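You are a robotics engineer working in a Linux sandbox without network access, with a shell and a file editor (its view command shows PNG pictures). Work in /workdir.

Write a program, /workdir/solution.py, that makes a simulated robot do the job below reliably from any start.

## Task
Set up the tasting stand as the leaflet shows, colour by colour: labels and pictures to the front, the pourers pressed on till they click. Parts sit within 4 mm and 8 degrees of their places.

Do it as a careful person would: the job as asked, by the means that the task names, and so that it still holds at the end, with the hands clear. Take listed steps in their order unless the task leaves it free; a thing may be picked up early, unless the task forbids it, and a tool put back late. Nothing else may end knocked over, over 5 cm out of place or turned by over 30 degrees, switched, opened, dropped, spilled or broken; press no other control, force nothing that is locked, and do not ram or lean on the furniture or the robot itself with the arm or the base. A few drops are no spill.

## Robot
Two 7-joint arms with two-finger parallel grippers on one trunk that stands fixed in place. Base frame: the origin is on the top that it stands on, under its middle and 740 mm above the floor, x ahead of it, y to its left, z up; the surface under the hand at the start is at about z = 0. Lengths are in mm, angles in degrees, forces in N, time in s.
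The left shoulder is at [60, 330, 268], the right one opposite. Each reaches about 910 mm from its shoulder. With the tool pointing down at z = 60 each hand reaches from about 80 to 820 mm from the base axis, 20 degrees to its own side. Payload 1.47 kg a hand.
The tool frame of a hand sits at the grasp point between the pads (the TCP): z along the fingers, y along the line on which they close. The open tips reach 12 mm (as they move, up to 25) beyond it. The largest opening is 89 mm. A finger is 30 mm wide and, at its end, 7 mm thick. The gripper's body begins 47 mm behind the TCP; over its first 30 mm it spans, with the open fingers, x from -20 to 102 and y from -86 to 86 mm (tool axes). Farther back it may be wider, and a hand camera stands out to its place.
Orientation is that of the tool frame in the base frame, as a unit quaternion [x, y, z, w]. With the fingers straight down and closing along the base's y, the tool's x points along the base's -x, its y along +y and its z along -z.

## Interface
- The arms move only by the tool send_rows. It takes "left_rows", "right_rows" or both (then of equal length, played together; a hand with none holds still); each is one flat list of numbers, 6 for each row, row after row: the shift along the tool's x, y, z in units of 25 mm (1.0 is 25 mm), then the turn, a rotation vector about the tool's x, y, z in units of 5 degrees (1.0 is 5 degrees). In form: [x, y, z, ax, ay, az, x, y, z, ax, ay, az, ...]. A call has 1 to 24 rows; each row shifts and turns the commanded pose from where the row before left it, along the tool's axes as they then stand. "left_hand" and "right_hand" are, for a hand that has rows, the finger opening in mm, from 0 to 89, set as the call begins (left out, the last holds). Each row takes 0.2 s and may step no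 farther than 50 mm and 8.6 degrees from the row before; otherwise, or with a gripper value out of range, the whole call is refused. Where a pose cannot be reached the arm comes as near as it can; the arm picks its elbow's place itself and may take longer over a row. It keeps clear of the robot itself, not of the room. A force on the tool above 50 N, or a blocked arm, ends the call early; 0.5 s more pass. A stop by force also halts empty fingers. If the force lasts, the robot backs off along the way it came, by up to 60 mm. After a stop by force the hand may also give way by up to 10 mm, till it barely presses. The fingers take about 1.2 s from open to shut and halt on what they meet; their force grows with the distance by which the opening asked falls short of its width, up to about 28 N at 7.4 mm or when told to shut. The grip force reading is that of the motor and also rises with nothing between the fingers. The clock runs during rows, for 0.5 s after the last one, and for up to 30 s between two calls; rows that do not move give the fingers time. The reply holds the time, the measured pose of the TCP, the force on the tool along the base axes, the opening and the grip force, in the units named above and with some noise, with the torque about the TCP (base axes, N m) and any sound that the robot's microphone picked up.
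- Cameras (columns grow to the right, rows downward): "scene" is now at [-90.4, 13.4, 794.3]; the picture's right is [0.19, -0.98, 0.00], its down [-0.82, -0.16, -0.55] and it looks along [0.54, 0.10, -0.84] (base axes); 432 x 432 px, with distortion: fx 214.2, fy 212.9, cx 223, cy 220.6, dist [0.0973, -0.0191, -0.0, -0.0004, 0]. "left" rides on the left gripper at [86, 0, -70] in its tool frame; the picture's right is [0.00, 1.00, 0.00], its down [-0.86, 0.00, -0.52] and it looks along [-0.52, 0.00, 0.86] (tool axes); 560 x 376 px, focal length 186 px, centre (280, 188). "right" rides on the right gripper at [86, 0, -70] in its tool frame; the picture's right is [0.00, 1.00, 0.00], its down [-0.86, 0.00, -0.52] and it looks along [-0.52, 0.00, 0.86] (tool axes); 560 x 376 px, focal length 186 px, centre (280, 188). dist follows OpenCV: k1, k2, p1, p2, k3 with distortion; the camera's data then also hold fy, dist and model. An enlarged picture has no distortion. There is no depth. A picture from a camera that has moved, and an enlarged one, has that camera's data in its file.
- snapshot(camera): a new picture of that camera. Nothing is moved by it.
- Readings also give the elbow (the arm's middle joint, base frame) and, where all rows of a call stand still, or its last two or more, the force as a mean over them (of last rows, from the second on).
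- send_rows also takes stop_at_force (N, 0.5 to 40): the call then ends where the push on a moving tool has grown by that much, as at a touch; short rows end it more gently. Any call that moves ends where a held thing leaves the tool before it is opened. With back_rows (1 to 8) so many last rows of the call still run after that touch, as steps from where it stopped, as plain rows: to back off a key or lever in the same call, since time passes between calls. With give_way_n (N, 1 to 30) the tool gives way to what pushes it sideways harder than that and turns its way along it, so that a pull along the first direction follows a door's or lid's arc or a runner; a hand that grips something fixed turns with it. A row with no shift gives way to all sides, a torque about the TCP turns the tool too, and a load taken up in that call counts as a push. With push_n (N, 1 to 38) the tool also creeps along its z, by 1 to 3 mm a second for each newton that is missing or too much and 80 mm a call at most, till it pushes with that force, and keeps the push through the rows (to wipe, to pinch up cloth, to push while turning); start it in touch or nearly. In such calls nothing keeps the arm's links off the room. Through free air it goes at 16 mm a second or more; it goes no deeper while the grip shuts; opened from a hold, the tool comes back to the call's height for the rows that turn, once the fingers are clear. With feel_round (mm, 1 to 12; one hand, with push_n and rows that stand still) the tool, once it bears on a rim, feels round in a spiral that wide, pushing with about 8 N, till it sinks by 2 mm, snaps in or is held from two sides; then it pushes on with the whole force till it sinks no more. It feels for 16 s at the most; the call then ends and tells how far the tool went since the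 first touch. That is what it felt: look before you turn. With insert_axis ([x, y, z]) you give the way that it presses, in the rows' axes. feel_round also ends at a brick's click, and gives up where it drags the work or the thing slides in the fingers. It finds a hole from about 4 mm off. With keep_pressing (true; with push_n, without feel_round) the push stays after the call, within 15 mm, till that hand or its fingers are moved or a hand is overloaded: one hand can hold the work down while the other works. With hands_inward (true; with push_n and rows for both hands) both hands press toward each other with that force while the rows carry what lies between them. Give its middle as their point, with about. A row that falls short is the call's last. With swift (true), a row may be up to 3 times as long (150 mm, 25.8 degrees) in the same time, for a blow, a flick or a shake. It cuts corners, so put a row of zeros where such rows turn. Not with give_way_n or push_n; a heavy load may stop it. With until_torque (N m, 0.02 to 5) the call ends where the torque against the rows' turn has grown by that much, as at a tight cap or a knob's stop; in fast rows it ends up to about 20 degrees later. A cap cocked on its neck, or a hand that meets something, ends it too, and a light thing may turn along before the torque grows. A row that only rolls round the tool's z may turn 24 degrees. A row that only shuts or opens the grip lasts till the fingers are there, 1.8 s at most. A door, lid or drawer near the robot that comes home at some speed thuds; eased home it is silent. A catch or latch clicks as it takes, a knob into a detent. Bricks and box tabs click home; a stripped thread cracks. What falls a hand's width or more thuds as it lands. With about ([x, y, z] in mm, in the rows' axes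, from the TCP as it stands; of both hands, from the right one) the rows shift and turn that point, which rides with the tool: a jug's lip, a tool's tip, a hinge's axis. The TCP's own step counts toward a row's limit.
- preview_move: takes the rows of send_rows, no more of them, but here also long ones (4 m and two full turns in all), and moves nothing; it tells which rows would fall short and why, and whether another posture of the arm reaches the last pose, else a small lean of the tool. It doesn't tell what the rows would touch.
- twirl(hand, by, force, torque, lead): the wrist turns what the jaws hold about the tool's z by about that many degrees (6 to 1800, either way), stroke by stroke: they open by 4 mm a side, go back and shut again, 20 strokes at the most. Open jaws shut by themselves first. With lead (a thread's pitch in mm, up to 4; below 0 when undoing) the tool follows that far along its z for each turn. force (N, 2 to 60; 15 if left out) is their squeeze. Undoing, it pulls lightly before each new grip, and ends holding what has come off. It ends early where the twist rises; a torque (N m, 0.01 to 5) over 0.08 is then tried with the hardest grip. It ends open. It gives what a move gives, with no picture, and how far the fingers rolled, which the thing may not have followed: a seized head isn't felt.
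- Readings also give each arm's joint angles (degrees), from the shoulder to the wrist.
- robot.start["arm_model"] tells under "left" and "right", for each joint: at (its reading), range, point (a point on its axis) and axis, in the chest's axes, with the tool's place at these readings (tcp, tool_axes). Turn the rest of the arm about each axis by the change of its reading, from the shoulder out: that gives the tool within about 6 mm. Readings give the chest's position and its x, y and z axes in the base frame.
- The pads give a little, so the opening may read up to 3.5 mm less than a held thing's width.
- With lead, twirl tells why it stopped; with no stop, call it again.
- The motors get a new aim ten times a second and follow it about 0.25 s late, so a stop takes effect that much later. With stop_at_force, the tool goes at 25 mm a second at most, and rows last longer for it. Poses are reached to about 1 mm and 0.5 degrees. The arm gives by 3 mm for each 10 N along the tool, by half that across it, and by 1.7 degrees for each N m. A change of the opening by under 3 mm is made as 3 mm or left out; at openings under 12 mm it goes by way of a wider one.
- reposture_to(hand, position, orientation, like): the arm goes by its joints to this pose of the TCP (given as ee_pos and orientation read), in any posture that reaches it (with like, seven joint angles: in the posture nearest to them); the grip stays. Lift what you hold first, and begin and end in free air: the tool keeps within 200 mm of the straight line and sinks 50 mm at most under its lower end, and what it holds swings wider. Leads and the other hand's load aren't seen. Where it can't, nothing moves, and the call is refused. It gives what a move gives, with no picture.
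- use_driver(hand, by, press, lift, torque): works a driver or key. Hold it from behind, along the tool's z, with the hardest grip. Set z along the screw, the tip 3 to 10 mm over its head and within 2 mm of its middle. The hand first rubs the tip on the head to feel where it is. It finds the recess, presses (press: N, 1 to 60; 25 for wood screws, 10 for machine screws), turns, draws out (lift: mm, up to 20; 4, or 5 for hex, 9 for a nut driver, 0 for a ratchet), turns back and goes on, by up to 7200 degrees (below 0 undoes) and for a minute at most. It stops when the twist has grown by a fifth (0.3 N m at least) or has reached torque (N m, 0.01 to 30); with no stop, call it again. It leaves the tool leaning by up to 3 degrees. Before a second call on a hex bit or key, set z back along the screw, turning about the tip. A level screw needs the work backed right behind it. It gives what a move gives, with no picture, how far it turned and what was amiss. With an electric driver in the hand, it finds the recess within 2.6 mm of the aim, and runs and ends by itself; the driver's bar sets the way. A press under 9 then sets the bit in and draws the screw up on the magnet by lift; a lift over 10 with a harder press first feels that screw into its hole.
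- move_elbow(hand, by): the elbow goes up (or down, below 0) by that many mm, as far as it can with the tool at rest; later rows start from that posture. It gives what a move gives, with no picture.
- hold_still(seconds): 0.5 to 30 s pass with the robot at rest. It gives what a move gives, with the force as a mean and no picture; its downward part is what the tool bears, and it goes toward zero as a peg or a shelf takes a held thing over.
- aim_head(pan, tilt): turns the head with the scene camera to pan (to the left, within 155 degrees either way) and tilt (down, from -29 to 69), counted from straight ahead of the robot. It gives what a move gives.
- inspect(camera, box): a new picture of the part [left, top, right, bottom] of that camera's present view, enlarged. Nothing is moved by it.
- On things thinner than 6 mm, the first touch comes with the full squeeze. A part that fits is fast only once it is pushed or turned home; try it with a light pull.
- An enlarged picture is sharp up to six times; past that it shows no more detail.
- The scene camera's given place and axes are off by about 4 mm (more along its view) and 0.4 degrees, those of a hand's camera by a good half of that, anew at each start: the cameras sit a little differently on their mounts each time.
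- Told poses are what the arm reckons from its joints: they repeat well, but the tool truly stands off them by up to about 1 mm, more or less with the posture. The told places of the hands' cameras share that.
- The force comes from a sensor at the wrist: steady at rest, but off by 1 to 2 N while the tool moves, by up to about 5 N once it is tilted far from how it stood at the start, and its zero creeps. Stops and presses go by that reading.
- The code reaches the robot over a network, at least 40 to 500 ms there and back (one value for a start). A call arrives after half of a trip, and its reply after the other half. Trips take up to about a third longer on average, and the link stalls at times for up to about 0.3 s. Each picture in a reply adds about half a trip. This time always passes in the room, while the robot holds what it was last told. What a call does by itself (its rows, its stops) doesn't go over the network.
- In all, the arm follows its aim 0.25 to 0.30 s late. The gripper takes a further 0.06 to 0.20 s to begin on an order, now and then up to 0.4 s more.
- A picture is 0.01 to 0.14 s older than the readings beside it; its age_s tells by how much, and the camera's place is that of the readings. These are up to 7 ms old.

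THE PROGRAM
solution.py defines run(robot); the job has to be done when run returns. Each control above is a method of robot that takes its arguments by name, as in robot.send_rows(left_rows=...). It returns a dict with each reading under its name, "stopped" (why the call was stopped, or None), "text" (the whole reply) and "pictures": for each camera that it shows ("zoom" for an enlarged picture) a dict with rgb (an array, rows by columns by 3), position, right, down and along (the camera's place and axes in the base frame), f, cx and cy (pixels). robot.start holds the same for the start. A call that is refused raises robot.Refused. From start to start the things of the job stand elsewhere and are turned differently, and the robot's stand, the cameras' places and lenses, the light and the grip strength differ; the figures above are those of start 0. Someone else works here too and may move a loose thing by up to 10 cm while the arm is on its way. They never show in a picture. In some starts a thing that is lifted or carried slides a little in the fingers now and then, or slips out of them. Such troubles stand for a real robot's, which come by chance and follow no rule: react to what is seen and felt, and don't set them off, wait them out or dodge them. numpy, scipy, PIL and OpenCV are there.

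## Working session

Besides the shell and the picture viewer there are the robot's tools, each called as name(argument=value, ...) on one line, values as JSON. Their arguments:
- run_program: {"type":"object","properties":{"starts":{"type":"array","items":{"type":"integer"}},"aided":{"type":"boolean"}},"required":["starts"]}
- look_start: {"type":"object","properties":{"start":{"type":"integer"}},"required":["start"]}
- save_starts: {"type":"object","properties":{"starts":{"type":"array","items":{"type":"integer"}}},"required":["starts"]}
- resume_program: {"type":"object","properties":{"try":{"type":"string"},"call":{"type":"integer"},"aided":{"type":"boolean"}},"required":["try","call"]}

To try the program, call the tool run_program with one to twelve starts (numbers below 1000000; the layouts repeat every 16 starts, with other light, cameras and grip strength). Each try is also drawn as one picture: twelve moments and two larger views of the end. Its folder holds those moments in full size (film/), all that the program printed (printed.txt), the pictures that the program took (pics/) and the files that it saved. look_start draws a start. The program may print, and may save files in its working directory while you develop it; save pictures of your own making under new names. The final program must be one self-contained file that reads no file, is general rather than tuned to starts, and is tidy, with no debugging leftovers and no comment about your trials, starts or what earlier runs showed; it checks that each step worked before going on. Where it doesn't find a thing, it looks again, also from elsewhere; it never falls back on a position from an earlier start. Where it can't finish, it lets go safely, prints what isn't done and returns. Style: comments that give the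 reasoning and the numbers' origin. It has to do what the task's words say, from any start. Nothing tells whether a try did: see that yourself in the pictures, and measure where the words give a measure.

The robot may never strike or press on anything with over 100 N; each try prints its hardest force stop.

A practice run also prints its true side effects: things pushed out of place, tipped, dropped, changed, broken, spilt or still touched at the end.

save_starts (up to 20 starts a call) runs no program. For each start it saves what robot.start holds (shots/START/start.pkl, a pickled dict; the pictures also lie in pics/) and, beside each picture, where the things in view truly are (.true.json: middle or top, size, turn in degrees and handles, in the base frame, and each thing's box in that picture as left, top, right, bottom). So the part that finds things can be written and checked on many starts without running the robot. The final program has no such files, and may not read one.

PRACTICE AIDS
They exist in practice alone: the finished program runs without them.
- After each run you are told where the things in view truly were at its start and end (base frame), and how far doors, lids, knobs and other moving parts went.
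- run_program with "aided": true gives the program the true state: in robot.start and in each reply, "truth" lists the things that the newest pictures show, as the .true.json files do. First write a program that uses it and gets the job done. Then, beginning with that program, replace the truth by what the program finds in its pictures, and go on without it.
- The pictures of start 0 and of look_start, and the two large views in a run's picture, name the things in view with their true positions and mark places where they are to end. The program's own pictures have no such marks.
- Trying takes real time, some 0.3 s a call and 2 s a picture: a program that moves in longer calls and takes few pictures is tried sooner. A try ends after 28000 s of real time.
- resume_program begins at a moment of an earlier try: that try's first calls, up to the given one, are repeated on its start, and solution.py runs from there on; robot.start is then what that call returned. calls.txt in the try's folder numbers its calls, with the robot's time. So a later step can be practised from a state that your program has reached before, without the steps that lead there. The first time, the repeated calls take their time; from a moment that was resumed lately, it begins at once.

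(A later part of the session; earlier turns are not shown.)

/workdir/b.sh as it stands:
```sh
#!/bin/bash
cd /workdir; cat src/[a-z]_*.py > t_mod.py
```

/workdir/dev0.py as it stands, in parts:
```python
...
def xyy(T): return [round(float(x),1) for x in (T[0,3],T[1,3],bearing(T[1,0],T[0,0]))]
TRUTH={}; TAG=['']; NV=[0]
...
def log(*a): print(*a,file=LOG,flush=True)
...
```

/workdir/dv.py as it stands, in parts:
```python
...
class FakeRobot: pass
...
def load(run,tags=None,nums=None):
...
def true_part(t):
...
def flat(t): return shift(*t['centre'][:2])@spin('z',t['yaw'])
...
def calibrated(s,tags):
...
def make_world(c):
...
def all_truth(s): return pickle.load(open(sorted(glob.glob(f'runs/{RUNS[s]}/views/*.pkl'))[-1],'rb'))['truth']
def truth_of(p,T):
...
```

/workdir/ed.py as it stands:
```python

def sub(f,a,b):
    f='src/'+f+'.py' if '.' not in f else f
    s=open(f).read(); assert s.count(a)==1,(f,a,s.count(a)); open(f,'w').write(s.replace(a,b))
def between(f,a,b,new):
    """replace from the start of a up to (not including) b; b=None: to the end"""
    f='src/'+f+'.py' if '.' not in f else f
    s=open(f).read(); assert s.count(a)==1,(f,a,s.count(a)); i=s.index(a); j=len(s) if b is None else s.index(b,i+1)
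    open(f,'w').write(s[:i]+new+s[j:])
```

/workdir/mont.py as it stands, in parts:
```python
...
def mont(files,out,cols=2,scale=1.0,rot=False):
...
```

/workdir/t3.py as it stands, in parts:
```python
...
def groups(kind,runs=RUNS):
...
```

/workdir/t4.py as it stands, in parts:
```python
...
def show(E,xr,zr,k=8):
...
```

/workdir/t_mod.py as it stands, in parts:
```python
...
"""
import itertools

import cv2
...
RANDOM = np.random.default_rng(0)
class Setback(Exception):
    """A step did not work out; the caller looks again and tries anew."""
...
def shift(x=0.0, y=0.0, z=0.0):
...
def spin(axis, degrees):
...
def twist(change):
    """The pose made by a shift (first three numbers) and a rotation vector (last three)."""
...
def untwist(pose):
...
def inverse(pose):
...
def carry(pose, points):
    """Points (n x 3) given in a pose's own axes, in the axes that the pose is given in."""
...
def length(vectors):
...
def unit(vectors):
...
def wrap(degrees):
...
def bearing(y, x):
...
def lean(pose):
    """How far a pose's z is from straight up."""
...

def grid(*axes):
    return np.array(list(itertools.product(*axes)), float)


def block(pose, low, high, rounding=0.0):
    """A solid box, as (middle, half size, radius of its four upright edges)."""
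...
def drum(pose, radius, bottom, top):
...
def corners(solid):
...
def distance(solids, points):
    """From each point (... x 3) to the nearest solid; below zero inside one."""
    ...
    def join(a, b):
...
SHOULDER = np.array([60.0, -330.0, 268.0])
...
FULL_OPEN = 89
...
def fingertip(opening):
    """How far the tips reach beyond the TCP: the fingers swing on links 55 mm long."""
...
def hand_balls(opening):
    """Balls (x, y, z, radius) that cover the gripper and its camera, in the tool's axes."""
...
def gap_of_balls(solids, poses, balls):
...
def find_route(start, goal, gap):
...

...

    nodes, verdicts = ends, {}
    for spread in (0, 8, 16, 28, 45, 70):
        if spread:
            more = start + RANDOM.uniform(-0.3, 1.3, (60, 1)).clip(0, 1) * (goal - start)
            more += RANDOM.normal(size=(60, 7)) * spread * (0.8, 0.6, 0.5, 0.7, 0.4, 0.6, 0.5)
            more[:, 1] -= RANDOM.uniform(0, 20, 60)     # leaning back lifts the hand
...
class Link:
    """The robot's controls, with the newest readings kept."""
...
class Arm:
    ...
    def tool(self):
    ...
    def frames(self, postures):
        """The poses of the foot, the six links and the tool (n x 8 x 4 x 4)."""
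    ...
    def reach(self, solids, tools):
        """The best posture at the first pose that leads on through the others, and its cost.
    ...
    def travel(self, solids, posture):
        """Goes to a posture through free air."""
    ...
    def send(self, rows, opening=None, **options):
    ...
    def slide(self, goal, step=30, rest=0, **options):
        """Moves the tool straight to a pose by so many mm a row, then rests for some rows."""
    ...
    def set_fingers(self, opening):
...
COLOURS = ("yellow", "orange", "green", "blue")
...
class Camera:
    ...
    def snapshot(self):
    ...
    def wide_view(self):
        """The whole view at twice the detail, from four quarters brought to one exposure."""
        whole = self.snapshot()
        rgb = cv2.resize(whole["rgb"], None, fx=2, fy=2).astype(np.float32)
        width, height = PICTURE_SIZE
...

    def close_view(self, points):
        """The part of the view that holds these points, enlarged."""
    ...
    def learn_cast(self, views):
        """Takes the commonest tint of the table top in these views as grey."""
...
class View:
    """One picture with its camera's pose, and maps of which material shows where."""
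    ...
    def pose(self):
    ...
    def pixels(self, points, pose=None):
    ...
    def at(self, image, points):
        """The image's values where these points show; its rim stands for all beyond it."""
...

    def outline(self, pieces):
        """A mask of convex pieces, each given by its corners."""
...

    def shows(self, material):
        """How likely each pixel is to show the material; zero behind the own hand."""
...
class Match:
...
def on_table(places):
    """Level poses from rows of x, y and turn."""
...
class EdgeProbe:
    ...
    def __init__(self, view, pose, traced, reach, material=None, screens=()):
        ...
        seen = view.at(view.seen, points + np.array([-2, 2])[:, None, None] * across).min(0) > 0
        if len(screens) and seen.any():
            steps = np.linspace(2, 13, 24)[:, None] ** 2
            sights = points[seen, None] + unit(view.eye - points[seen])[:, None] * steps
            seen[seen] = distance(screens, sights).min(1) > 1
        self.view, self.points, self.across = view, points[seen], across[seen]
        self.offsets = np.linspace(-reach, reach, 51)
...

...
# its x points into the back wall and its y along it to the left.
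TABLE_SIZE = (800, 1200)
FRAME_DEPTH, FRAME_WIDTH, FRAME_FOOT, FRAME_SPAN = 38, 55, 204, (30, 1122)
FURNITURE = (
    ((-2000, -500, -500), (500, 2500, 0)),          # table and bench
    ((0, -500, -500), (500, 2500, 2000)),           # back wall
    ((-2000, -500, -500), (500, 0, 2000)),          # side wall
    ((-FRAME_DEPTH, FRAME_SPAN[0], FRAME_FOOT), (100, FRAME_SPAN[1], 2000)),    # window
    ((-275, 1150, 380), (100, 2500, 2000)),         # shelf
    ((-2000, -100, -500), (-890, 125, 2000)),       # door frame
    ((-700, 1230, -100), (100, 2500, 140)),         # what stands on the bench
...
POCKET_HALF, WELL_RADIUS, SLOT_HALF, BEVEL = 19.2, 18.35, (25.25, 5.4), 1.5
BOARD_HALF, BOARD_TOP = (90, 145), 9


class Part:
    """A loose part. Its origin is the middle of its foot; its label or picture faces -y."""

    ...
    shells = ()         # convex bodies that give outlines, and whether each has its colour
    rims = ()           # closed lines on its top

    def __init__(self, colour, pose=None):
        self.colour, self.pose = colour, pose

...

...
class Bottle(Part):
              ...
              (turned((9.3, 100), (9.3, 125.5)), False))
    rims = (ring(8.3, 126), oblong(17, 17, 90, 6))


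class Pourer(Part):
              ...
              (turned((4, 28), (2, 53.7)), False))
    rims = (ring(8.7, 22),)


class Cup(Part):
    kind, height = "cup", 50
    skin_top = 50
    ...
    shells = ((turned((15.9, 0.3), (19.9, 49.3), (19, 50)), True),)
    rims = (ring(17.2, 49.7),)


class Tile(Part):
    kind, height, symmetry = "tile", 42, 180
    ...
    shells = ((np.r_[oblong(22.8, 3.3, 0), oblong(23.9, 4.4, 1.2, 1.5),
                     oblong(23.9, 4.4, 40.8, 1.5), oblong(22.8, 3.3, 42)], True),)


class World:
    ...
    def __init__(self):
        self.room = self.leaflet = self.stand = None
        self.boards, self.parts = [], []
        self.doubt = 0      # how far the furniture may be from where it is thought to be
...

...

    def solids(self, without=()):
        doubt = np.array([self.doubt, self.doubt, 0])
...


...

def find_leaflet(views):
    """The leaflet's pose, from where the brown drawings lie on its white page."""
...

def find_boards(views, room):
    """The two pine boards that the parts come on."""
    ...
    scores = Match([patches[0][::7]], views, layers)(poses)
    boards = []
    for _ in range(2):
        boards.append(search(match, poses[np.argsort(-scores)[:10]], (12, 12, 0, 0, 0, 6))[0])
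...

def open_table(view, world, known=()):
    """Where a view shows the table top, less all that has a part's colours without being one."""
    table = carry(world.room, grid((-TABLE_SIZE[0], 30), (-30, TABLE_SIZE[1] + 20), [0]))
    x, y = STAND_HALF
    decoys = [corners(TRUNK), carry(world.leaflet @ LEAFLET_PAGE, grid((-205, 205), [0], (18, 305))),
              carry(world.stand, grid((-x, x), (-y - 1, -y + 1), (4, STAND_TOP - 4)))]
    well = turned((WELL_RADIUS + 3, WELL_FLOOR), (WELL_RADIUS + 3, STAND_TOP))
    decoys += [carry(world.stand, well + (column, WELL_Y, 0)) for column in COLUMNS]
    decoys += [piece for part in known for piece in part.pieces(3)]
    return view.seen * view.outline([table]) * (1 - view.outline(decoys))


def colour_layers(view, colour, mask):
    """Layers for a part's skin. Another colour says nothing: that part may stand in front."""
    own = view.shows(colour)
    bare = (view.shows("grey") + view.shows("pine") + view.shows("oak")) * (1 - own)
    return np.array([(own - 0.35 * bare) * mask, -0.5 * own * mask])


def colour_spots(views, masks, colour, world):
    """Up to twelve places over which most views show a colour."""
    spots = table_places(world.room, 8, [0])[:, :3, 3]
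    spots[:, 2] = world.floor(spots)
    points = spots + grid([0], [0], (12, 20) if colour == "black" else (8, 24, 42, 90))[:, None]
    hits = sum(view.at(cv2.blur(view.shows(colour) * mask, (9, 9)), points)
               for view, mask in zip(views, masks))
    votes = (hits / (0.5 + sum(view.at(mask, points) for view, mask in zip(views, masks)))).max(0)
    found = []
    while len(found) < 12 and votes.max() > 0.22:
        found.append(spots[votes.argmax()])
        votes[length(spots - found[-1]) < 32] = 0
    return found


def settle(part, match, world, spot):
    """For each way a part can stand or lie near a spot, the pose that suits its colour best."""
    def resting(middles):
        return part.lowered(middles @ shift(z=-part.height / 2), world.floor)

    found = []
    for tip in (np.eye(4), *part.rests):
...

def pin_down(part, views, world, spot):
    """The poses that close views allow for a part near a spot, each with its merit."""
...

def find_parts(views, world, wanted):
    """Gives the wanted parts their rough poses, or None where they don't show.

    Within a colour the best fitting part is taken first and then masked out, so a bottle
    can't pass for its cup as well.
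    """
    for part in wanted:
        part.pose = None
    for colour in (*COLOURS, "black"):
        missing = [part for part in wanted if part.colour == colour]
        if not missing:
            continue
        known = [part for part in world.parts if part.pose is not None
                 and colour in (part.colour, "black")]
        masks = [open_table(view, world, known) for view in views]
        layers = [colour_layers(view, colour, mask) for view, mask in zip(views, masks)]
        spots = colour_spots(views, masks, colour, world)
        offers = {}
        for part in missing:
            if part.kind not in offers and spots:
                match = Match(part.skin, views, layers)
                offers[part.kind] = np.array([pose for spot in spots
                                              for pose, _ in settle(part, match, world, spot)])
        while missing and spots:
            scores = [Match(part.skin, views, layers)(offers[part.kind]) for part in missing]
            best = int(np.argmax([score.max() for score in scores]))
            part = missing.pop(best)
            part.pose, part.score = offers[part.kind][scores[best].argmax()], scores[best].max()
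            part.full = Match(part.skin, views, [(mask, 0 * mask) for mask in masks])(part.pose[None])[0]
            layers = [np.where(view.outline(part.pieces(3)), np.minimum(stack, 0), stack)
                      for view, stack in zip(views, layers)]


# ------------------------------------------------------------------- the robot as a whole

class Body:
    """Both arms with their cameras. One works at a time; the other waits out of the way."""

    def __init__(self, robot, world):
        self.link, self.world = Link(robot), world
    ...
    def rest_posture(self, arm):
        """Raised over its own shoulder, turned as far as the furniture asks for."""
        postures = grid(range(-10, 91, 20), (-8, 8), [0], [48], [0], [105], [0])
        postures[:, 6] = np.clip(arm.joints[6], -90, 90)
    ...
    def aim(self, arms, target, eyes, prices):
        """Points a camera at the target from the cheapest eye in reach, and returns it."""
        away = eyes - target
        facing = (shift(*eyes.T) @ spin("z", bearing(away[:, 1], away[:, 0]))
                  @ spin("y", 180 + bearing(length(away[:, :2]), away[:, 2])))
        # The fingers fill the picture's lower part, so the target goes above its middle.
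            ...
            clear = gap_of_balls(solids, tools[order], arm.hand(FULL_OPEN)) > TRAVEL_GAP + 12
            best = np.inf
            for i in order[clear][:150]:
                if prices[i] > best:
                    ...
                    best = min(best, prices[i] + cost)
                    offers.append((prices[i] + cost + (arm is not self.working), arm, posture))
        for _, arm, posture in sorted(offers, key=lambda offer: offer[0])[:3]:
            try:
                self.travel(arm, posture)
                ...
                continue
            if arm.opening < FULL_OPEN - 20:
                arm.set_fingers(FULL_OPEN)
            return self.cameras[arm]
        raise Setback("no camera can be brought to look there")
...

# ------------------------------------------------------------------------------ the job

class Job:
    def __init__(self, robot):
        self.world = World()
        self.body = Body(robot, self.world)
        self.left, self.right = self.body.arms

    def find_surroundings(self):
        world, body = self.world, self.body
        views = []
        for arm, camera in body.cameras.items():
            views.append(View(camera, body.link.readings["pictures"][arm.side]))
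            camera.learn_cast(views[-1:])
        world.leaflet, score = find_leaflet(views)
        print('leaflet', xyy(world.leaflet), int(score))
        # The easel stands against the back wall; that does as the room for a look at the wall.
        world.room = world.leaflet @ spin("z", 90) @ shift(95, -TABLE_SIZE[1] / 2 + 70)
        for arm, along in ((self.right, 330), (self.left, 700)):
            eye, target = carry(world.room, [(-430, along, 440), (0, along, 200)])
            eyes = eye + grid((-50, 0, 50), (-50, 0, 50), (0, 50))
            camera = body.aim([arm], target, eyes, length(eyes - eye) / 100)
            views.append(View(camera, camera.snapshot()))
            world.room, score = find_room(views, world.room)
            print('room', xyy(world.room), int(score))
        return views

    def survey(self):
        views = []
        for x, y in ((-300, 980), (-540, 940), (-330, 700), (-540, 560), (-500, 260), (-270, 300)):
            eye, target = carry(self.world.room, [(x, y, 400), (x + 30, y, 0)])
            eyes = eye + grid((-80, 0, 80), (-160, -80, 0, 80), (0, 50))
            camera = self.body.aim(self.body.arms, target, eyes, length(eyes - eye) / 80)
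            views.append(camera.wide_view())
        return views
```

View /workdir/v/a.png

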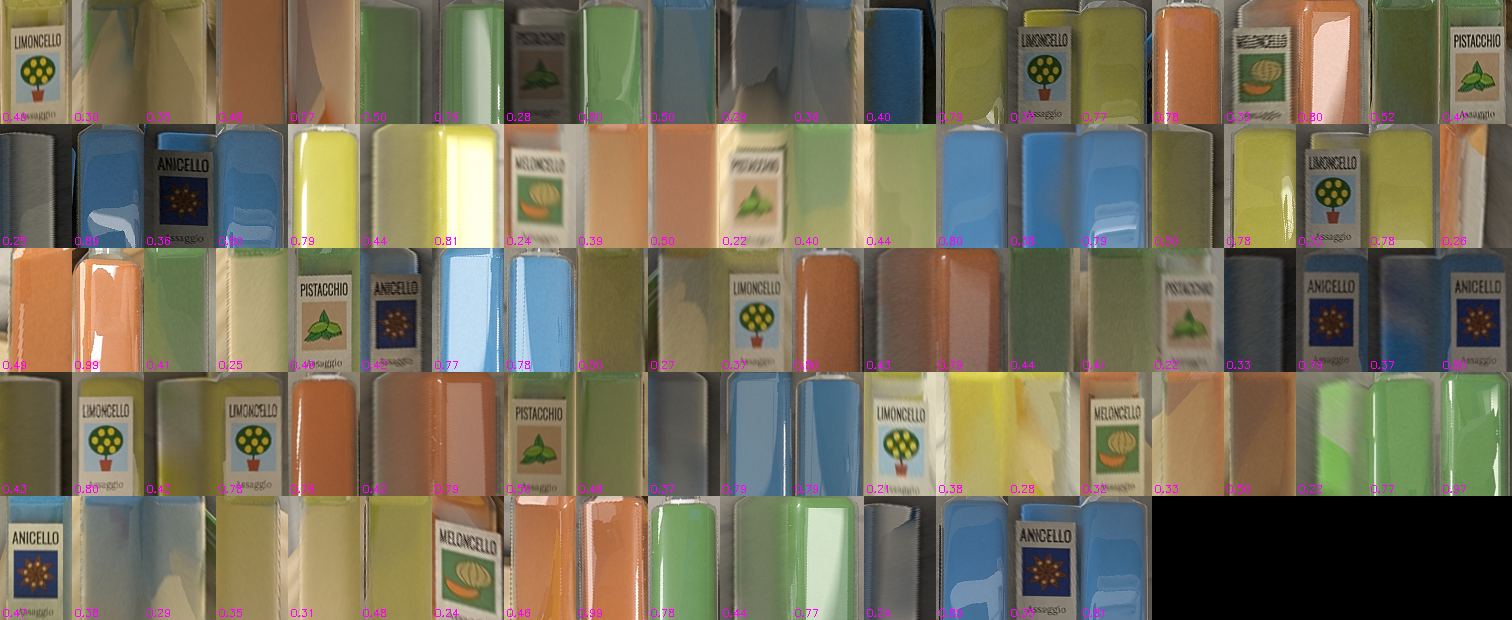

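```bash
cd /workdir && python3 - <<'EOF'
from ed import *
sub('d_world','    rims = ()           # closed lines on its top\n','    rims = ()           # closed lines on its top\n    label = None        # points all over its label or picture, column by column\n')
sub('d_world','oblong(17, 17, 90, 6))\n','oblong(17, 17, 90, 6))\n    label = grid(range(-10, 11), [-17.5], range(44, 84)).reshape(21, -1, 3)\n')
sub('d_world','oblong(22.8, 3.3, 42)], True),)\n','oblong(22.8, 3.3, 42)], True),)\n    label = grid(range(-10, 11), [-4.5], range(14, 39)).reshape(21, -1, 3)\n')
sub('c_view','''        if len(screens) and seen.any():
            steps = np.linspace(2, 13, 24)[:, None] ** 2
            sights = points[seen, None] + unit(view.eye - points[seen])[:, None] * steps
            seen[seen] = distance(screens, sights).min(1) > 1
''','''        seen[seen] = view.sees(points[seen], screens)
''')
sub('c_view','''    def outline(self''','''    def sees(self, points, screens):
        """Which points are in the picture, with none of these solids in front of them."""
        seen = self.at(self.seen, points) > 0
        if len(screens) and seen.any():
            steps = np.linspace(2, 13, 24)[:, None] ** 2
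            sights = points[seen, None] + unit(self.eye - points[seen])[:, None] * steps
            seen[seen] = distance(screens, sights).min(1) > 1
        return seen

    def outline(self''')
sub('e_find','def find_parts','''def print_on(part, pose, views, screens):
    """How much print shows where the label would be in this pose; None if no view tells.

    Print changes from line to line, whereas glare and mirror images are broad or run
    lengthwise. The measure is the mean change for each mm up the face.
    """
    points = carry(pose, part.label)
    middle = points.mean((0, 1))
    facing = [-pose[:3, 1] @ unit(view.eye - middle)
              * (view.sees(points[::4, ::4].reshape(-1, 3), screens).mean() > 0.9) for view in views]
    if max(facing) < 0.25:
        return None
    view = views[np.argmax(facing)]
    face = cv2.remap(view.contrast, view.pixels(points).astype("f4"), None, cv2.INTER_LINEAR)
    return np.median(length(np.diff(cv2.blur(face, (3, 1)), axis=1)).clip(0, 0.1).mean(1))


def find_parts''')
between('e_find','    boards = []\n','def open_table','''    rim = trace(oblong(x, y, BOARD_TOP), 4)
    boards = []
    for _ in range(2):
        rough, _ = search(match, poses[np.argsort(-scores)[:10]], (12, 12, 0, 0, 0, 6))
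        boards.append(fit_edges(lambda pose, reach: [EdgeProbe(view, pose, rim, reach) for view in views],
                                rough, (10, 10, 0, 0, 0, 5), (12, 6, 4))[0])
        scores[length(poses[:, :2, 3] - rough[:2, 3]) < 2 * y] = -np.inf
    return boards


''')
EOF
./b.sh; cat > t6.py <<'EOF'
from t4 import *
for kind in ('bottle','tile'):
  fits={(s,t):q for s,t,q in pickle.load(open(f'fit_{kind}.pkl','rb'))}; R=[]
  for s,W,w,t in groups(kind):
    q=fits[s,W[0].tag]; p=true_part(t)
    for v in W:
        for a in range(0,360,p.symmetry):
            r=print_on(p,q@spin('z',a),[v],w.screens())
            if r is not None: R.append((int(r*1000),p.colour[0]))
  print(kind,' '.join('%d%s'%r for r in sorted(R)))
cal=pickle.load(open('cal.pkl','rb'))
for s in RUNS:
    V,c=calibrated(s,['survey']); B=find_boards(V,c['room']); T=[flat(t) for t in all_truth(s).values() if 'board' in t['name']]
    print(s,[np.round((untwist(inverse(min(T,key=lambda t:length(t[:3,3]-b[:3,3])))@b)[[0,1,5]]+90)%180-90,1) for b in B]); cal[s]['boards']=B
pickle.dump(cal,open('cal.pkl','wb'))
EOF
python3 t6.py
```

```text
bottle 1y 2b 2b 2g 2o 3g 3g 3g 3o 3o 3y 3y 3y 4b 4b 4b 4g 4g 4g 4g 4o 4o 4o 4o 4y 4y 4y 5b 5o 5o 6b 6b 6o 6y 7g 7g 7o 7y 8g 8g 8g 8o 8o 8y 9b 9b 9b 9o 9o 9o 9o 9y 10o 10o 10y 11b 11g 11y 11y 12y 12y 13b 13b 13y 14g 15y 16y 17b 20y 23b 24b 27b 31b 36b 56g 61o 63g 63g 65o 67y 67y 68g 69y 70y 73y 73y 74b 74b 74b 75b 78b 81b
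tile 13g 18o 20y 25g 33y 34o 64g 66b 67g 67o 67o 68g 68g 68o 69o 70g 71b 71y 71y 73b 73y 73y 74y 74y 74y 77b 79b
2 [array([-0.5, -0.6,  0. ]), array([ 0.4, -0.9, -0. ])]Traceback (most recent call last):
  File "/workdir/t6.py", line 14, in <module>
    print(s,[np.round((untwist(inverse(min(T,key=lambda t:length(t[:3,3]-b[:3,3])))@b)[[0,1,5]]+90)%180-90,1) for b in B]); cal[s]['boards']=B
                                       ~~~^^^^^^^^^^^^^^^^^^^^^^^^^^^^^^^^^^^^^^^^
ValueError: min() iterable argument is empty
```

```bash
cd /workdir && cat > t6.py <<'EOF'
from t4 import *
cal=pickle.load(open('cal.pkl','rb')); ims=[]
for s in RUNS:
    V,c=calibrated(s,['survey']); cal[s]['boards']=find_boards(V,c['room']); w=make_world(c); w.parts=[]
    rim=trace(np.array([(0,0,0),(-795,0,0),(-795,1200,0),(0,1200,0.)]),6); free=(rim[:,0]<-790)|(rim[:,1]>1199)
    scr=w.screens()+[TRUNK]
    r,f=fit_edges(lambda p,reach:[EdgeProbe(v,p,rim[k],reach,m,scr) for v in V for k,m in((free,'grey'),(~free,None))],c['room']@shift(y=-17),(20,20,0,0,0,2),(36,18,9),shift(-400,600))
    o=[]
    for k in (rim[:,1]<.1,rim[:,0]<-794.9,rim[:,1]>1199.9,rim[:,0]>-.1):
        P=[EdgeProbe(v,r,rim[k],25,None,scr) for v in V]; S=np.concatenate([p.strength for p in P]).mean(0); o.append('%d(%.2f)'%(P[0].offsets[S.argmax()],S.max()))
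    print(s,np.round(xyy(inverse(c['room']@shift(-400,600))@r@shift(-400,600)),1),'%.2f'%f,o,xyy(inverse(r)@c['leaflet'])); cal[s]['room2']=r
    if s in(0,6,9):
        R,_=calibrated(s,['room'])
        for v in R[2:]: ims.append(cv2.remap(bgr(v),v.pixels(carry(r,grid([-38],range(1300,-100,-1),range(450,150,-1))).reshape(1400,300,3).swapaxes(0,1)).astype('f4'),None,1))
for im in ims:
    for y in range(-100,1300,50): cv2.line(im,(1300-y,0),(1300-y,300),(0,0,255) if y%100==0 else (0,255,255)); cv2.putText(im,str(y),(1302-y,295),0,.4,(0,0,255))
mont([i[80:] for i in ims],'v/a.png',1)
pickle.dump(cal,open('cal.pkl','wb'))
EOF
python3 t6.py
```

```text
2 [-6.7 -8.4 -0.3] 0.51 ['-3(0.73)', '1(0.47)', '0(0.58)', '0(0.40)'] [-105.3, 582.4, -87.6]
0 [ -0.4 -31.1   0.4] 0.68 ['-2(0.81)', '2(0.38)', '0(0.72)', '0(0.63)'] [-108.1, 602.5, -89.7]
3 [-13.7 -58.2   1. ] 0.65 ['-3(0.86)', '1(0.73)', '3(0.85)', '1(0.50)'] [-106.6, 603.4, -89.6]
5 [ -1.3 -10.7  -0. ] 0.63 ['-1(0.46)', '1(0.52)', '0(0.70)', '0(0.53)'] [-107.7, 586.1, -90.8]
6 [  3.2 -27.7   0.2] 0.64 ['-3(0.77)', '1(0.51)', '0(0.70)', '1(0.39)'] [-96.7, 547.2, -88.2]
9 [  6.5 -24.8   0.4] 0.56 ['-2(0.73)', '1(0.38)', '3(0.87)', '1(0.45)'] [-98.7, 543.6, -90.9]
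10 [  2.7 -27.1   0.4] 0.50 ['0(0.46)', '0(0.30)', '2(0.42)', '0(0.35)'] [-106.0, 582.6, -87.2]
15 [  0.8 -13.4  -0.3] 0.63 ['-2(0.54)', '0(0.51)', '0(0.83)', '0(0.43)'] [-100.9, 590.2, -87.9]
```

View /workdir/v/a.png

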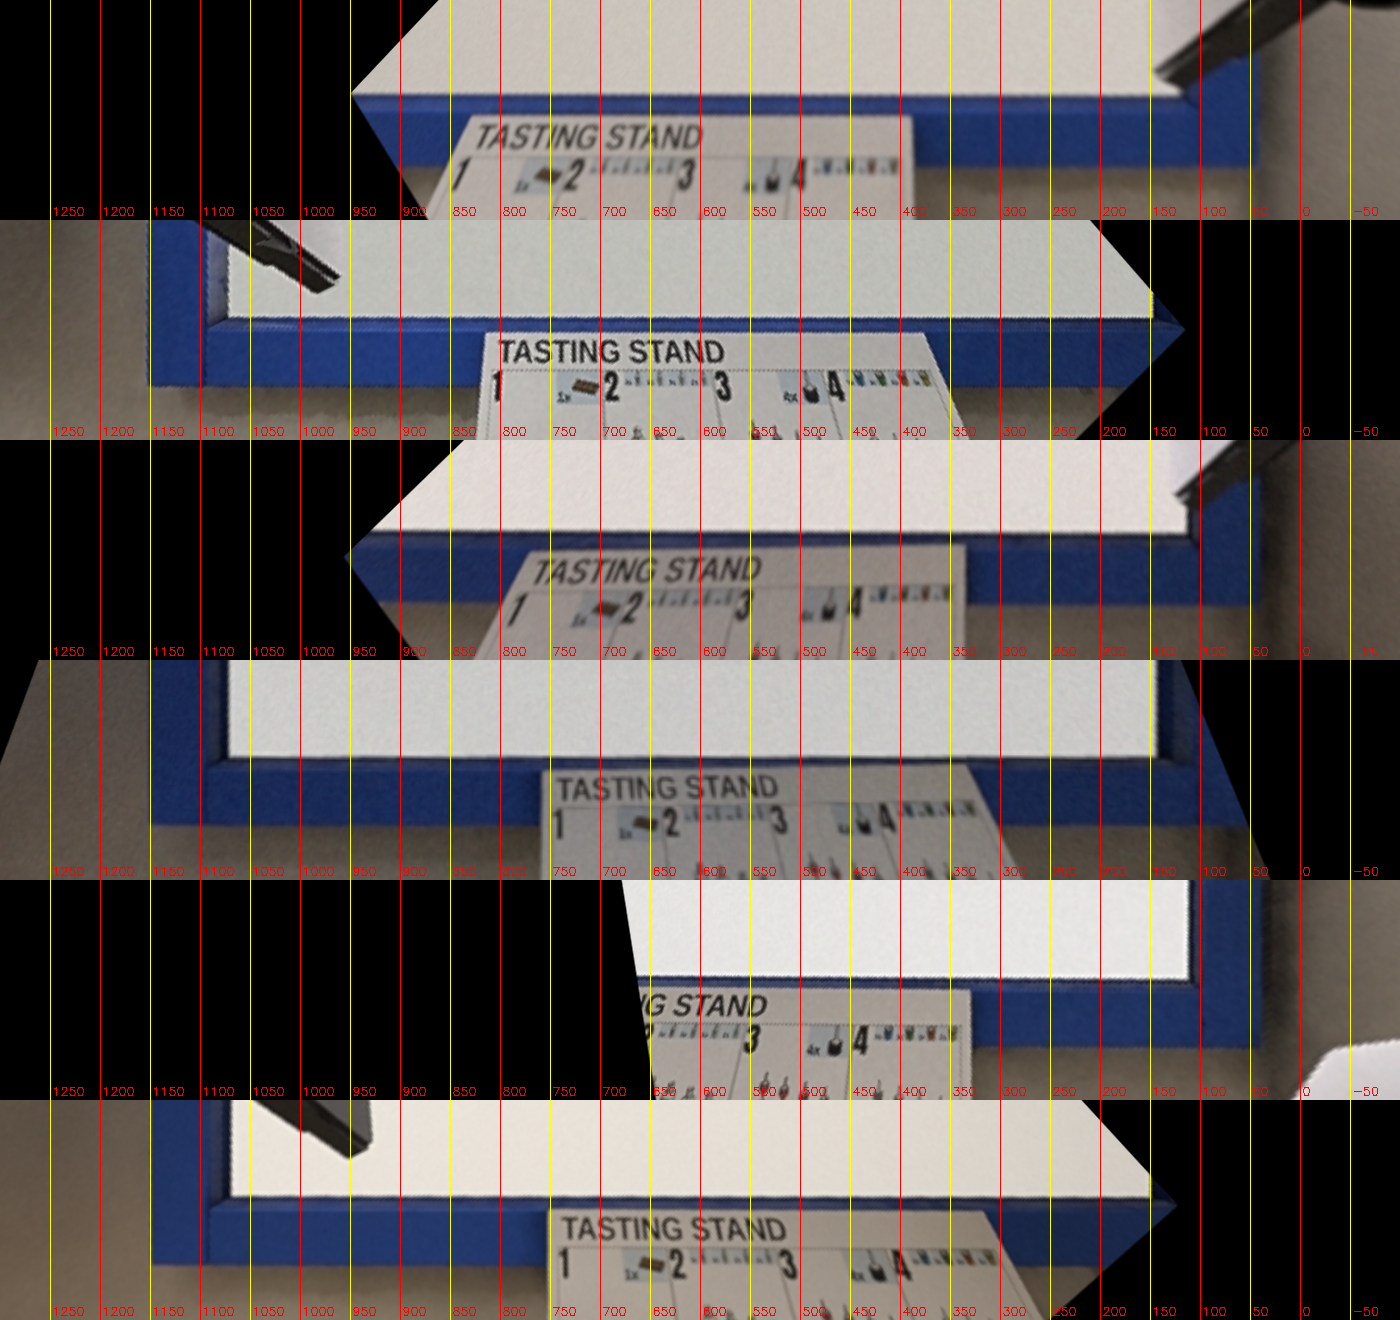

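```bash
cd /workdir && python3 - <<'EOF'
from ed import *
sub('a_base','import itertools\n','import functools\nimport itertools\nfrom collections import namedtuple\n')
sub('a_base','''def grid(*axes):''','''def heading(vector):
    return bearing(vector[..., 1], vector[..., 0])


def grid(*axes):''')
sub('b_arm','''            more = start + RANDOM.uniform(-0.3, 1.3, (60, 1)).clip(0, 1) * (goal - start)
''','''            blend = RANDOM.uniform(-0.3, 1.3, (60, 1)) + RANDOM.normal(size=(60, 7)) * spread / 70
            more = start + blend.clip(0, 1) * (goal - start)
''')
sub('b_arm','for spread in (0, 8, 16, 28, 45, 70):','for spread in (0, 8, 16, 28, 45, 70, 20, 35, 50):')
sub('d_world','38, 55, 204, (30, 1122)','38, 57, 204, (44, 1150)')
sub('d_world','TABLE_SIZE = (800, 1200)','TABLE_SIZE = (796, 1199)')
sub('d_world','(-275, 1150, 380)','(-275, 1160, 380)')
sub('d_world','(-890, 125, 2000)','(-890, 150, 2000)')
sub('d_world','BOARD_HALF, BOARD_TOP = (90, 145), 9\n','''BOARD_HALF, BOARD_TOP = (90, 145), 9
# One board is a rack, with pegs for the pourers and pairs of rails for the tiles.
PEGS, RAILS = grid((-45, 45), (30, 100)), grid((-45, 45), (-40, -110))
''')
sub('d_world','''    label = None        # points all over its label or picture, column by column

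    def __init__(self, colour, pose=None):
        self.colour, self.pose = colour, pose
''','''    label = None        # points all over its label or picture, column by column
    grips = ()          # where it may be pinched
    seat = (0, 0)       # its y and z in a column of the stand
    depth = 0           # how far it goes into its seat

    def __init__(self, colour, pose=None):
        self.colour, self.pose = colour, pose
        self.last_place = None      # where it was before it went missing
        self.column = None          # the colour of the column in which it is seated
        self.failures = 0
''')
sub('d_world','class Part:','''# Two opposite faces: frames whose y runs from one to the other, their distance, the flat
# part of them (half its width, its bottom and top) and a price for using them at all.
Grip = namedtuple("Grip", "frames width half bottom top price")
ALL_ROUND = spin("z", np.arange(0, 360, 15))


class Part:''')
sub('d_world','range(44, 84)).reshape(21, -1, 3)\n','''range(44, 84)).reshape(21, -1, 3)
    grips = (Grip(ALL_ROUND[::6], 36, 13, 4, 90, 0), Grip(ALL_ROUND[::6], 20, 0, 102, 126, 1))
    seat, depth = (POCKET_Y, POCKET_FLOOR), STAND_TOP - POCKET_FLOOR
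''')
sub('d_world','    rims = (ring(8.7, 22),)\n','''    rims = (ring(8.7, 22),)
    grips = (Grip(ALL_ROUND, 28, 0, 0, 19, 0),)
    depth = 14
    seat = (POCKET_Y, POCKET_FLOOR + Bottle.height - depth)
''')
sub('d_world','    rims = (ring(17.2, 49.7),)\n','''    rims = (ring(17.2, 49.7),)
    grips = (Grip(ALL_ROUND, 39.5, 0, 24, 50, 0),)
    seat, depth = (WELL_Y, WELL_FLOOR), STAND_TOP - WELL_FLOOR
''')
sub('d_world','range(14, 39)).reshape(21, -1, 3)\n','''range(14, 39)).reshape(21, -1, 3)
    grips = (Grip(ALL_ROUND[::12], 9, 22, 16, 41, 0), Grip(ALL_ROUND[6::12], 48, 3, 14, 41, 1))
    seat, depth = (SLOT_Y, SLOT_FLOOR), STAND_TOP - SLOT_FLOOR
''')
sub('d_world','''        self.room = self.leaflet = self.stand = None
''','''        self.room = self.leaflet = self.stand = self.rack = None
        self.columns = {}   # each colour's x on the stand
''')
between('d_world','    def solids(self, without=()):',None,'''    def ground(self):
        """The table and the boards."""
        x, y = BOARD_HALF
        return [block(self.room, (-2000, -500, -500), (500, 2500, 0))] + [
            block(board, (-x, -y, 0), (x, y, BOARD_TOP)) for board in self.boards]

    def things(self, without=()):
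        """All that stands on the ground or round it."""
        doubt = np.array([self.doubt, self.doubt, 0])
        solids = [block(self.room, low - doubt, high + doubt) for low, high in FURNITURE] + [TRUNK]
        if not self.surveyed:       # a bottle may stand anywhere on the table
            table = block(self.room, (-TABLE_SIZE[0], 0, 0), (0, TABLE_SIZE[1], 140))
            return solids + [table, self.leaflet_solid()]
        solids += [drum(self.rack @ shift(*peg), 10, 0, 19) for peg in PEGS]
        solids += [block(self.rack @ shift(*rail), (-22, -11, 0), (22, 11, 18)) for rail in RAILS]
        return solids + self.screens(without)

    def solids(self, without=()):
        return self.ground() + self.things(without)

    def seat(self, part, colour):
        return self.stand @ shift(self.columns[colour], *part.seat)

    def seated(self, kind, colour):
        return next((part for part in self.parts
                     if isinstance(part, kind) and part.column == colour), None)

    def move_stand(self, pose):
        for part in self.parts:
            if part.column:
                part.pose = pose @ inverse(self.stand) @ part.pose
        self.stand = pose


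''')
sub('d_world','    ((-2000, -500, -500), (500, 2500, 0)),          # table and bench\n','')
sub('e_find','def find_leaflet','''def fit_room(views, world):
    """The room's exact pose, from the table's two free edges and the feet of the two walls."""
    depth, width = TABLE_SIZE
    rim = trace(np.array([(0, 0, 0), (-depth, 0, 0), (-depth, width, 0), (0, width, 0.0)]), 6)
    free = (rim[:, 0] < 1 - depth) | (rim[:, 1] > width - 1)
    screens = [world.leaflet_solid(), TRUNK]

    def probes_at(pose, reach):
        return [EdgeProbe(view, pose, rim[chosen], reach, material, screens)
                for view in views for chosen, material in ((free, "grey"), (~free, None))]

    return fit_edges(probes_at, world.room, (20, 20, 0, 0, 0, 2), (36, 18, 9),
                     shift(-depth / 2, width / 2))


def find_leaflet''')
sub('e_find','def find_boards','''def read_columns(views, stand):
    """Which colour belongs in which column, from the discs in the wells."""
    def amount(colour, column):
        disc = carry(stand, ring(8, WELL_FLOOR, 8) + (column, WELL_Y, 0))
        return sum(view.at(view.shows(colour), disc).mean() for view in views)

    order = max(itertools.permutations(COLOURS), key=lambda order: sum(map(amount, order, COLUMNS)))
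    return dict(zip(order, COLUMNS))


def find_boards''')
between('e_find','def open_table','def settle','''def open_table(view, world, known=()):
    """Where a view shows the table top, less all that has a part's colours without being one."""
    table = carry(world.room, grid((6 - TABLE_SIZE[0], 30), (-30, TABLE_SIZE[1] - 6), [0]))
    x, y = STAND_HALF
    decoys = [corners(TRUNK), carry(world.leaflet @ LEAFLET_PAGE, grid((-205, 205), [0], (18, 305))),
              carry(world.stand, grid((-x, x), (-y - 1, -y + 1), (4, STAND_TOP - 4)))]
    well = turned((WELL_RADIUS + 3, WELL_FLOOR), (WELL_RADIUS + 3, STAND_TOP))
    decoys += [carry(world.stand, well + (column, WELL_Y, 0)) for column in COLUMNS]
    decoys += [piece for part in known for piece in part.pieces(3)]
    return view.seen * view.outline([table]) * (1 - view.outline(decoys))


def colour_layers(view, colour, world, without):
    """Layers for the skin of a part of this colour, and last the mask that they are cut to.

    Another colour says nothing: that part may stand in front.
    """
    known = [part for part in world.parts if part.pose is not None and part not in without
             and colour in (part.colour, "black")]
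    mask, own = open_table(view, world, known), view.shows(colour)
    bare = (view.shows("grey") + view.shows("pine") + view.shows("oak")) * (1 - own)
    return np.array([(own - 0.35 * bare) * mask, -0.5 * own * mask, mask])


def colour_spots(views, layers, colour, world):
    """Up to twelve places over which most views show a colour."""
    spots = table_places(world.room, 8, [0])[:, :3, 3]
    spots[:, 2] = world.floor(spots)
    points = spots + grid([0], [0], (12, 20) if colour == "black" else (8, 24, 42, 90))[:, None]
    hits = sum(view.at(cv2.blur(view.shows(colour) * stack[-1], (9, 9)), points)
               for view, stack in zip(views, layers))
    chances = sum(view.at(stack[-1], points) for view, stack in zip(views, layers))
    votes = (hits / (0.5 + chances)).max(0)
    found = []
    while len(found) < 12 and votes.max() > 0.2:
        found.append(spots[votes.argmax()])
        votes[length(spots - found[-1]) < 32] = 0
    return found


''')
between('e_find','def pin_down','def print_on','''def pin_down(part, views, layers, world, spot):
    """The best pose for a part near a spot, and its merit.

    That is the share of its outlines that fits, lessened if little of its colour shows.
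    """
    match = Match(part.skin, views, layers, glossy=True)
    guesses = settle(part, match, world, spot)
    # Colour alone hardly tells which end is which, nor how a square body is turned.
    end_over_end = shift(z=part.skin_top) @ spin("y", 180)
    guesses += [part.lowered(guess @ end_over_end @ spin("z", 180), world.floor)
                for guess in guesses if abs(lean(guess) - 90) < 6]
    if part.symmetry:
        guesses += list(guesses[0] @ spin("z", (-30, -15, 15, 30, 45)))
    poses, shares = zip(*[fit_part(part, views, guess, world.screens([part])) for guess in guesses])
    colours = match(np.array(poses))
    best = np.argmax(np.array(shares) + 0.3 * colours / np.abs(colours).max().clip(1))
    covered = Match(part.skin, views, [(stack[-1], 0 * stack[-1]) for stack in layers])
    filled = colours[best] / (covered(poses[best][None])[0] + 300)
    part.debug = shares[best], filled
    return poses[best], shares[best] * np.clip(filled / 0.15, 0, 1)


''')
between('e_find','def find_parts',None,'''def find_parts(views, world, wanted):
    """Gives the wanted parts their rough poses, or None where they don't show."""
    for part in wanted:
        part.pose = None
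    for colour in (*COLOURS, "black"):
        missing = [part for part in wanted if part.colour == colour]
        if not missing:
            continue
        layers = {view: colour_layers(view, colour, world, missing) for view in views}
        offers = {type(part): [] for part in missing}
        for spot in colour_spots(views, layers.values(), colour, world):
            near = [view for view in views if view.sees(spot[None] + (0, 0, 20), world.screens())[0]]
            near = sorted(near, key=lambda view: length(view.eye - spot))[:4]
            for kind in offers if len(near) > 1 else ():
                offer = kind(colour)
                offer.pose, merit = pin_down(offer, near, [layers[view] for view in near], world, spot)
                offers[kind].append((merit, offer))
        for part, (merit, offer) in share_out(missing, offers).items():
            part.pose = offer.pose
            part.debug = merit, *offer.debug


def share_out(parts, offers):
    """An offer for as many parts as can have one, such that no two fill the same space."""
    def in_order(order):
        chosen = {}
        for part in order:
            taken = [solid for _, offer in chosen.values() for solid in offer.solids()]
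            free = [(merit, offer) for merit, offer in offers[type(part)] if merit > 0.22
                    and (not taken or distance(taken, offer.middle[None])[0] > 8)]
            if free:
                chosen[part] = max(free, key=lambda entry: entry[0])
        return chosen

    return max(map(in_order, itertools.permutations(parts)),
               key=lambda chosen: sum(merit - 0.2 for merit, _ in chosen.values()))


''')
open('src/f_plan.py','w').write('''# ------------------------------------------------------------------- planning a transfer

PAD_HALF, PAD_LENGTH = 15, 36
RELEASE = 9         # the fingers open by this much to let go
HOVER = 65          # a part is brought to this height over its goal, and looked at there
Transfer = namedtuple("Transfer", "cost arm grasp width opening rise posture goal")


@functools.cache
def grasp_families(kind):
    """All ways to pinch a kind of part, as (tool poses in the part's axes, prices, width).

    The grasps of one family differ only by a small shift, so the arm reaches all or none.
    A grasp is cheap where the pads cover much of the part, in their middle and near its own.
    """
    part = kind("", np.eye(4))
    families = []
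    for grip in kind.grips:
        tip = fingertip(grip.width)
        face = grid(np.arange(-grip.half, grip.half + 1), [0], np.arange(grip.bottom, grip.top + 1))
        x, z = grid(range(-15, 16, 3), np.linspace(grip.bottom - 6, grip.top + 4, 19)).T
        for tilt in (0, *np.outer((8, 16, 30, 45, 60, 75, 90), (1, -1)).ravel()):
            tools = shift(x, 0, z) @ spin("y", 180 + tilt) @ shift(z=-tip)
            on_pad = carry(inverse(tools), face)
            weights = (np.minimum(PAD_HALF - np.abs(on_pad[..., 0]), PAD_LENGTH / 2
                                  - np.abs(on_pad[..., 2] - tip + PAD_LENGTH / 2)) / 3).clip(0, 1)
            weights /= weights.sum(1, keepdims=True) + 1e-9
            middles = weights @ face
            extent = np.sqrt(12 * (weights * length(face - middles[:, None]) ** 2).sum(1))
            lever = length(carry(grip.frames[0], middles) - (0, 0, kind.skin_top / 2))
            prices = (grip.price + 10 / extent.clip(1) + (lever / 70) ** 2
                      + ((weights * on_pad[..., 0]).sum(1) / 14) ** 2)
            good = extent > 5
            for opening, gap in ((grip.width, -1.5), (FULL_OPEN, 6)):
                good &= gap_of_balls(part.solids(), grip.frames[0] @ tools, hand_balls(opening)) > gap
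            for stretch in np.unique((z - z.min()) // 40):
                members = np.flatnonzero(good & ((z - z.min()) // 40 == stretch))
                if len(members):
                    families += [(frame @ tools[members], prices[members], grip.width)
                                 for frame in grip.frames]
    return families


def raised(tools, height):
    """Tool poses moved upward, in the plane in which the fingers pass a part."""
    closing = tools[..., :3, 1]
    return shift(*(height * unit((0, 0, 1) - closing * closing[..., 2:])).T) @ tools


def slant_price(tool):
    return ((180 - lean(tool)) / 55) ** 2 + (tool[2, 1] / 0.25) ** 2


def nearby(solids, places, reach):
    return [solid for solid in solids if distance([solid], places).min() < reach] or solids[:1]


def hand_gap(solids, tools, opening):
    """The hand's clearance on its way down to each of these poses."""
    return np.min([gap_of_balls(solids, raised(tools, height), hand_balls(opening))
                   for height in (0, 30, 70)], 0)


def tightness(gaps):
    """A price for coming close. Poses are known to about 1 mm, and 9 mm is ample."""
    return np.where(gaps > 0.8, 4 * (1 - gaps / 9).clip(0) ** 2 + 0.2 * (1 - gaps / 30).clip(0), np.inf)


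def best_goal(arm, obstacles, tools, prices):
    """Of many places for the tool, the number of the cheapest in reach, and its cost."""
    best = None, np.inf
    for number in np.argsort(prices)[:30]:
        if prices[number] + 0.5 >= best[1]:
            break
        cost = arm.reach(obstacles, [raised(tools[number], HOVER), tools[number]])[1] / 2
        if prices[number] + cost < best[1]:
            best = number, prices[number] + cost
    return best


def plan_transfer(body, part, goals, goal_prices):
    """The cheapest way for one hand to bring a part to one of these goals, or None."""
    ground, things = body.world.ground(), body.world.things([part])
    round_part, round_goals = nearby(things, part.middle, 260), nearby(things, goals[:, :3, 3], 260)
    obstacles = {arm: body.obstacles(arm, [part]) for arm in body.arms}
    families = [(grasps, prices + slant_price(part.pose @ grasps[0]) + slant_price(goals[0] @ grasps[0]),
                 width) for grasps, prices, width in grasp_families(type(part))]
    top = np.concatenate(part.pieces(0))[:, 2].max()
    best = Transfer(12, *[None] * 7)
    for grasps, prices, width in sorted(families, key=lambda family: family[1].min()):
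        if prices.min() + 0.7 > best.cost:      # the arm's postures cost about that at least
            break
        # The tips come forward as the fingers shut, and must still clear the ground then.
        clear = np.min([gap_of_balls(ground, pose @ grasps, hand_balls(width))
                        for pose in (part.pose, goals[0])], 0) > 1.5
        if not clear.any():
            continue
        grasps, margins = grasps[clear], (9, 6, 4, 2.5)
        prices = prices[clear] + [
            tightness(hand_gap(round_part, part.pose @ grasps, width + 2 * margin))
            + tightness(np.array(margin)) for margin in margins]
        margin, member = np.unravel_index(prices.argmin(), prices.shape)
        if prices.min() + 0.7 > best.cost:
            continue
        pick, places = part.pose @ grasps[member], goals @ grasps[member]
        rise = max(top + 25 - carry(pick, hand_balls(width)[:8, :3])[:, 2].min(), 50)
        place_prices = goal_prices + tightness(hand_gap(round_goals, places, width + RELEASE))
        for arm in body.arms:
            posture, cost = arm.reach(obstacles[arm], [raised(pick, rise), pick])
            cost = prices.min() + cost / 2 + 0.3 * (arm is not body.working)
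            if cost < best.cost:
                # A hand that leans toward its shoulder is the likeliest to get there.
                outward = (places[:, :3, 2] * unit(places[:, :3, 3] - arm.shoulder))[:, :2].sum(1)
                number, more = best_goal(arm, obstacles[arm], places,
                                         place_prices + 0.5 * (outward.max() - outward))
                if cost + more < best.cost:
                    best = Transfer(cost + more, arm, grasps[member], width,
                                    width + 2 * margins[margin], rise, posture, goals[number])
    return best if best.arm else None


def bare_goals(world, part, tip):
    """Poses for a part, tipped that way, on a few bare spots of the table, and their prices."""
    depth, width = TABLE_SIZE
    spots = carry(world.room, grid(range(120 - depth, -200, 20), range(200, width - 120, 20), [0]))
    feet = [drum(shift(SHOULDER[0], side * SHOULDER[1]), 150, 0, 300) for side in (1, -1)]
    gaps = distance(world.ground()[1:] + world.things([part]) + feet, spots + (0, 0, 5))
    prices = 3 * (1 - gaps / 95).clip(0) ** 2 + length(spots - part.middle) / 800
    prices[gaps < (part.height / 2 + 25 if lean(tip) > 20 else 45)] = np.inf
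    places = []
    while len(places) < 5 and prices.min() < np.inf:
        best = prices.argmin()
        places.append(grid(*spots[best, :2, None], range(0, 360, 30), [prices[best]]))
        prices[length(spots - spots[best]) < 110] = np.inf
    if not places:
        raise Setback("there is no bare spot on the table")
    places = np.concatenate(places)
    return part.lowered(on_table(places) @ tip @ shift(z=-part.height / 2), world.floor), places[:, 3]


''')
sub('g_body',"postures = grid(range(-10, 91, 20), (-8, 8), [0], [48], [0], [105], [0])","postures = grid(range(-10, 91, 20), (-8, 8), [0], [42], [0], [65], [0])")
sub('g_body','''            best = np.inf
''','''            best, own = np.inf, []
''')
sub('g_body','''                    offers.append((prices[i] + cost + (arm is not self.working), arm, posture))
        for _, arm, posture in sorted(offers, key=lambda offer: offer[0])[:3]:
''','''                    own.append((prices[i] + cost + 2 * arms.index(arm), arm, posture))
            offers += sorted(own, key=lambda offer: offer[0])[:3]
            if best < 3:
                break
        for _, arm, posture in sorted(offers, key=lambda offer: offer[0]):
''')
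sub('g_body','''            if arm.opening < FULL_OPEN - 20:
                arm.set_fingers(FULL_OPEN)
''','')
sub('g_body','''"""Points a camera at the target from the cheapest eye in reach, and returns it."""''','''"""Points a camera at the target from the cheapest eye in reach, and returns it.

        The arms are given in the order of preference.
        """''')
sub('c_view','''        whole = self.snapshot()
''','''        if self.arm.load is None and self.arm.opening < FULL_OPEN - 10:
            self.arm.set_fingers(FULL_OPEN)     # they hide less that way
        whole = self.snapshot()
''')
open('src/h_job.py','w').write('''# ------------------------------------------------------------------------------ the job

GOOD_FIT = 0.33     # outlines fit by 0.4 to 0.8 in the right pose, and by under 0.3 in thin air
# From where the table is first looked over: a place on it, compass direction and slope.
SURVEY = {"left": ((-150, 900, 180, 60), (-380, 880, 180, 55), (-350, 1000, -90, 55),
                   (-600, 880, 0, 65), (-350, 800, 90, 60)),
          "right": ((-170, 300, 180, 60), (-400, 230, 90, 55), (-600, 380, 0, 65),
                    (-400, 480, -90, 55))}


class Job:
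    def __init__(self, robot):
        self.world = World()
        self.world.parts = [kind(colour) for kind in (Bottle, Cup, Tile) for colour in COLOURS]
        self.world.parts += [Pourer("black") for _ in COLOURS]
        self.body = Body(robot, self.world)
        self.left, self.right = self.body.arms

    def find_surroundings(self):
        world, body = self.world, self.body
        views = []
        for arm, camera in body.cameras.items():
            views.append(View(camera, body.link.readings["pictures"][arm.side]))
            camera.learn_cast(views[-1:])
        world.leaflet, score = find_leaflet(views)
        # The easel stands against the back wall; that does as the room for a look at the wall.
        world.room, world.doubt = world.leaflet @ spin("z", 90) @ shift(103, -575), 60
        for arm, along in ((self.right, 350), (self.left, 720)):
            eye, target = carry(world.room, [(-430, along, 440), (0, along, 200)])
            eyes = eye + grid((-50, 0, 50), (-50, 0, 50), (0, 50))
            camera = body.aim([arm], target, eyes, length(eyes - eye) / 100)
            views.append(View(camera, camera.snapshot()))
            world.room, score = find_room(views, world.room)
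            world.doubt = 25

    def look_over_table(self, arm):
        views = []
        for x, y, direction, slope in SURVEY[arm.side]:
            camera = self.body.look_from([arm, self.body.other(arm)], carry(self.world.room, [(x, y, 0)])[0],
                                         direction + heading(self.world.room[:, 0]), slope, 370)
            views.append(camera.wide_view())
        return views

    def calibrate(self, arm, views):
        """Learns how a camera sits on its hand, from views of the stand from several sides."""
        world, camera = self.world, self.body.cameras[arm]
        middle = carry(world.stand, [(0, 0, STAND_TOP)])[0]
        views = [view for view in views if view.camera is camera]
        for turn, slope in ((70, 60), (-70, 60), (180, 75)):
            self.body.look_from([arm], middle, heading(arm.shoulder - middle) + turn, slope, 200)
            views.append(camera.close_view(corners(world.stand_solid())))
        world.stand, _ = fit_stand(views, world.stand, world.screens()[1:], (6, 4, 3), [camera])

    def survey(self):
        world = self.world
        views = self.look_over_table(self.left) + self.look_over_table(self.right)
        cameras = list(self.body.cameras.values())
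        for camera in cameras:
            camera.learn_cast([view for view in views if view.camera is camera])
        world.room, world.doubt = fit_room(views, world)[0], 8
        world.stand, _ = find_stand(views, world.room)
        world.stand, _ = fit_stand(views, world.stand, (), (12, 8, 5, 4), cameras)
        world.columns = read_columns(views, world.stand)
        world.boards = find_boards(views, world.room)
        find_parts(views, world, world.parts)
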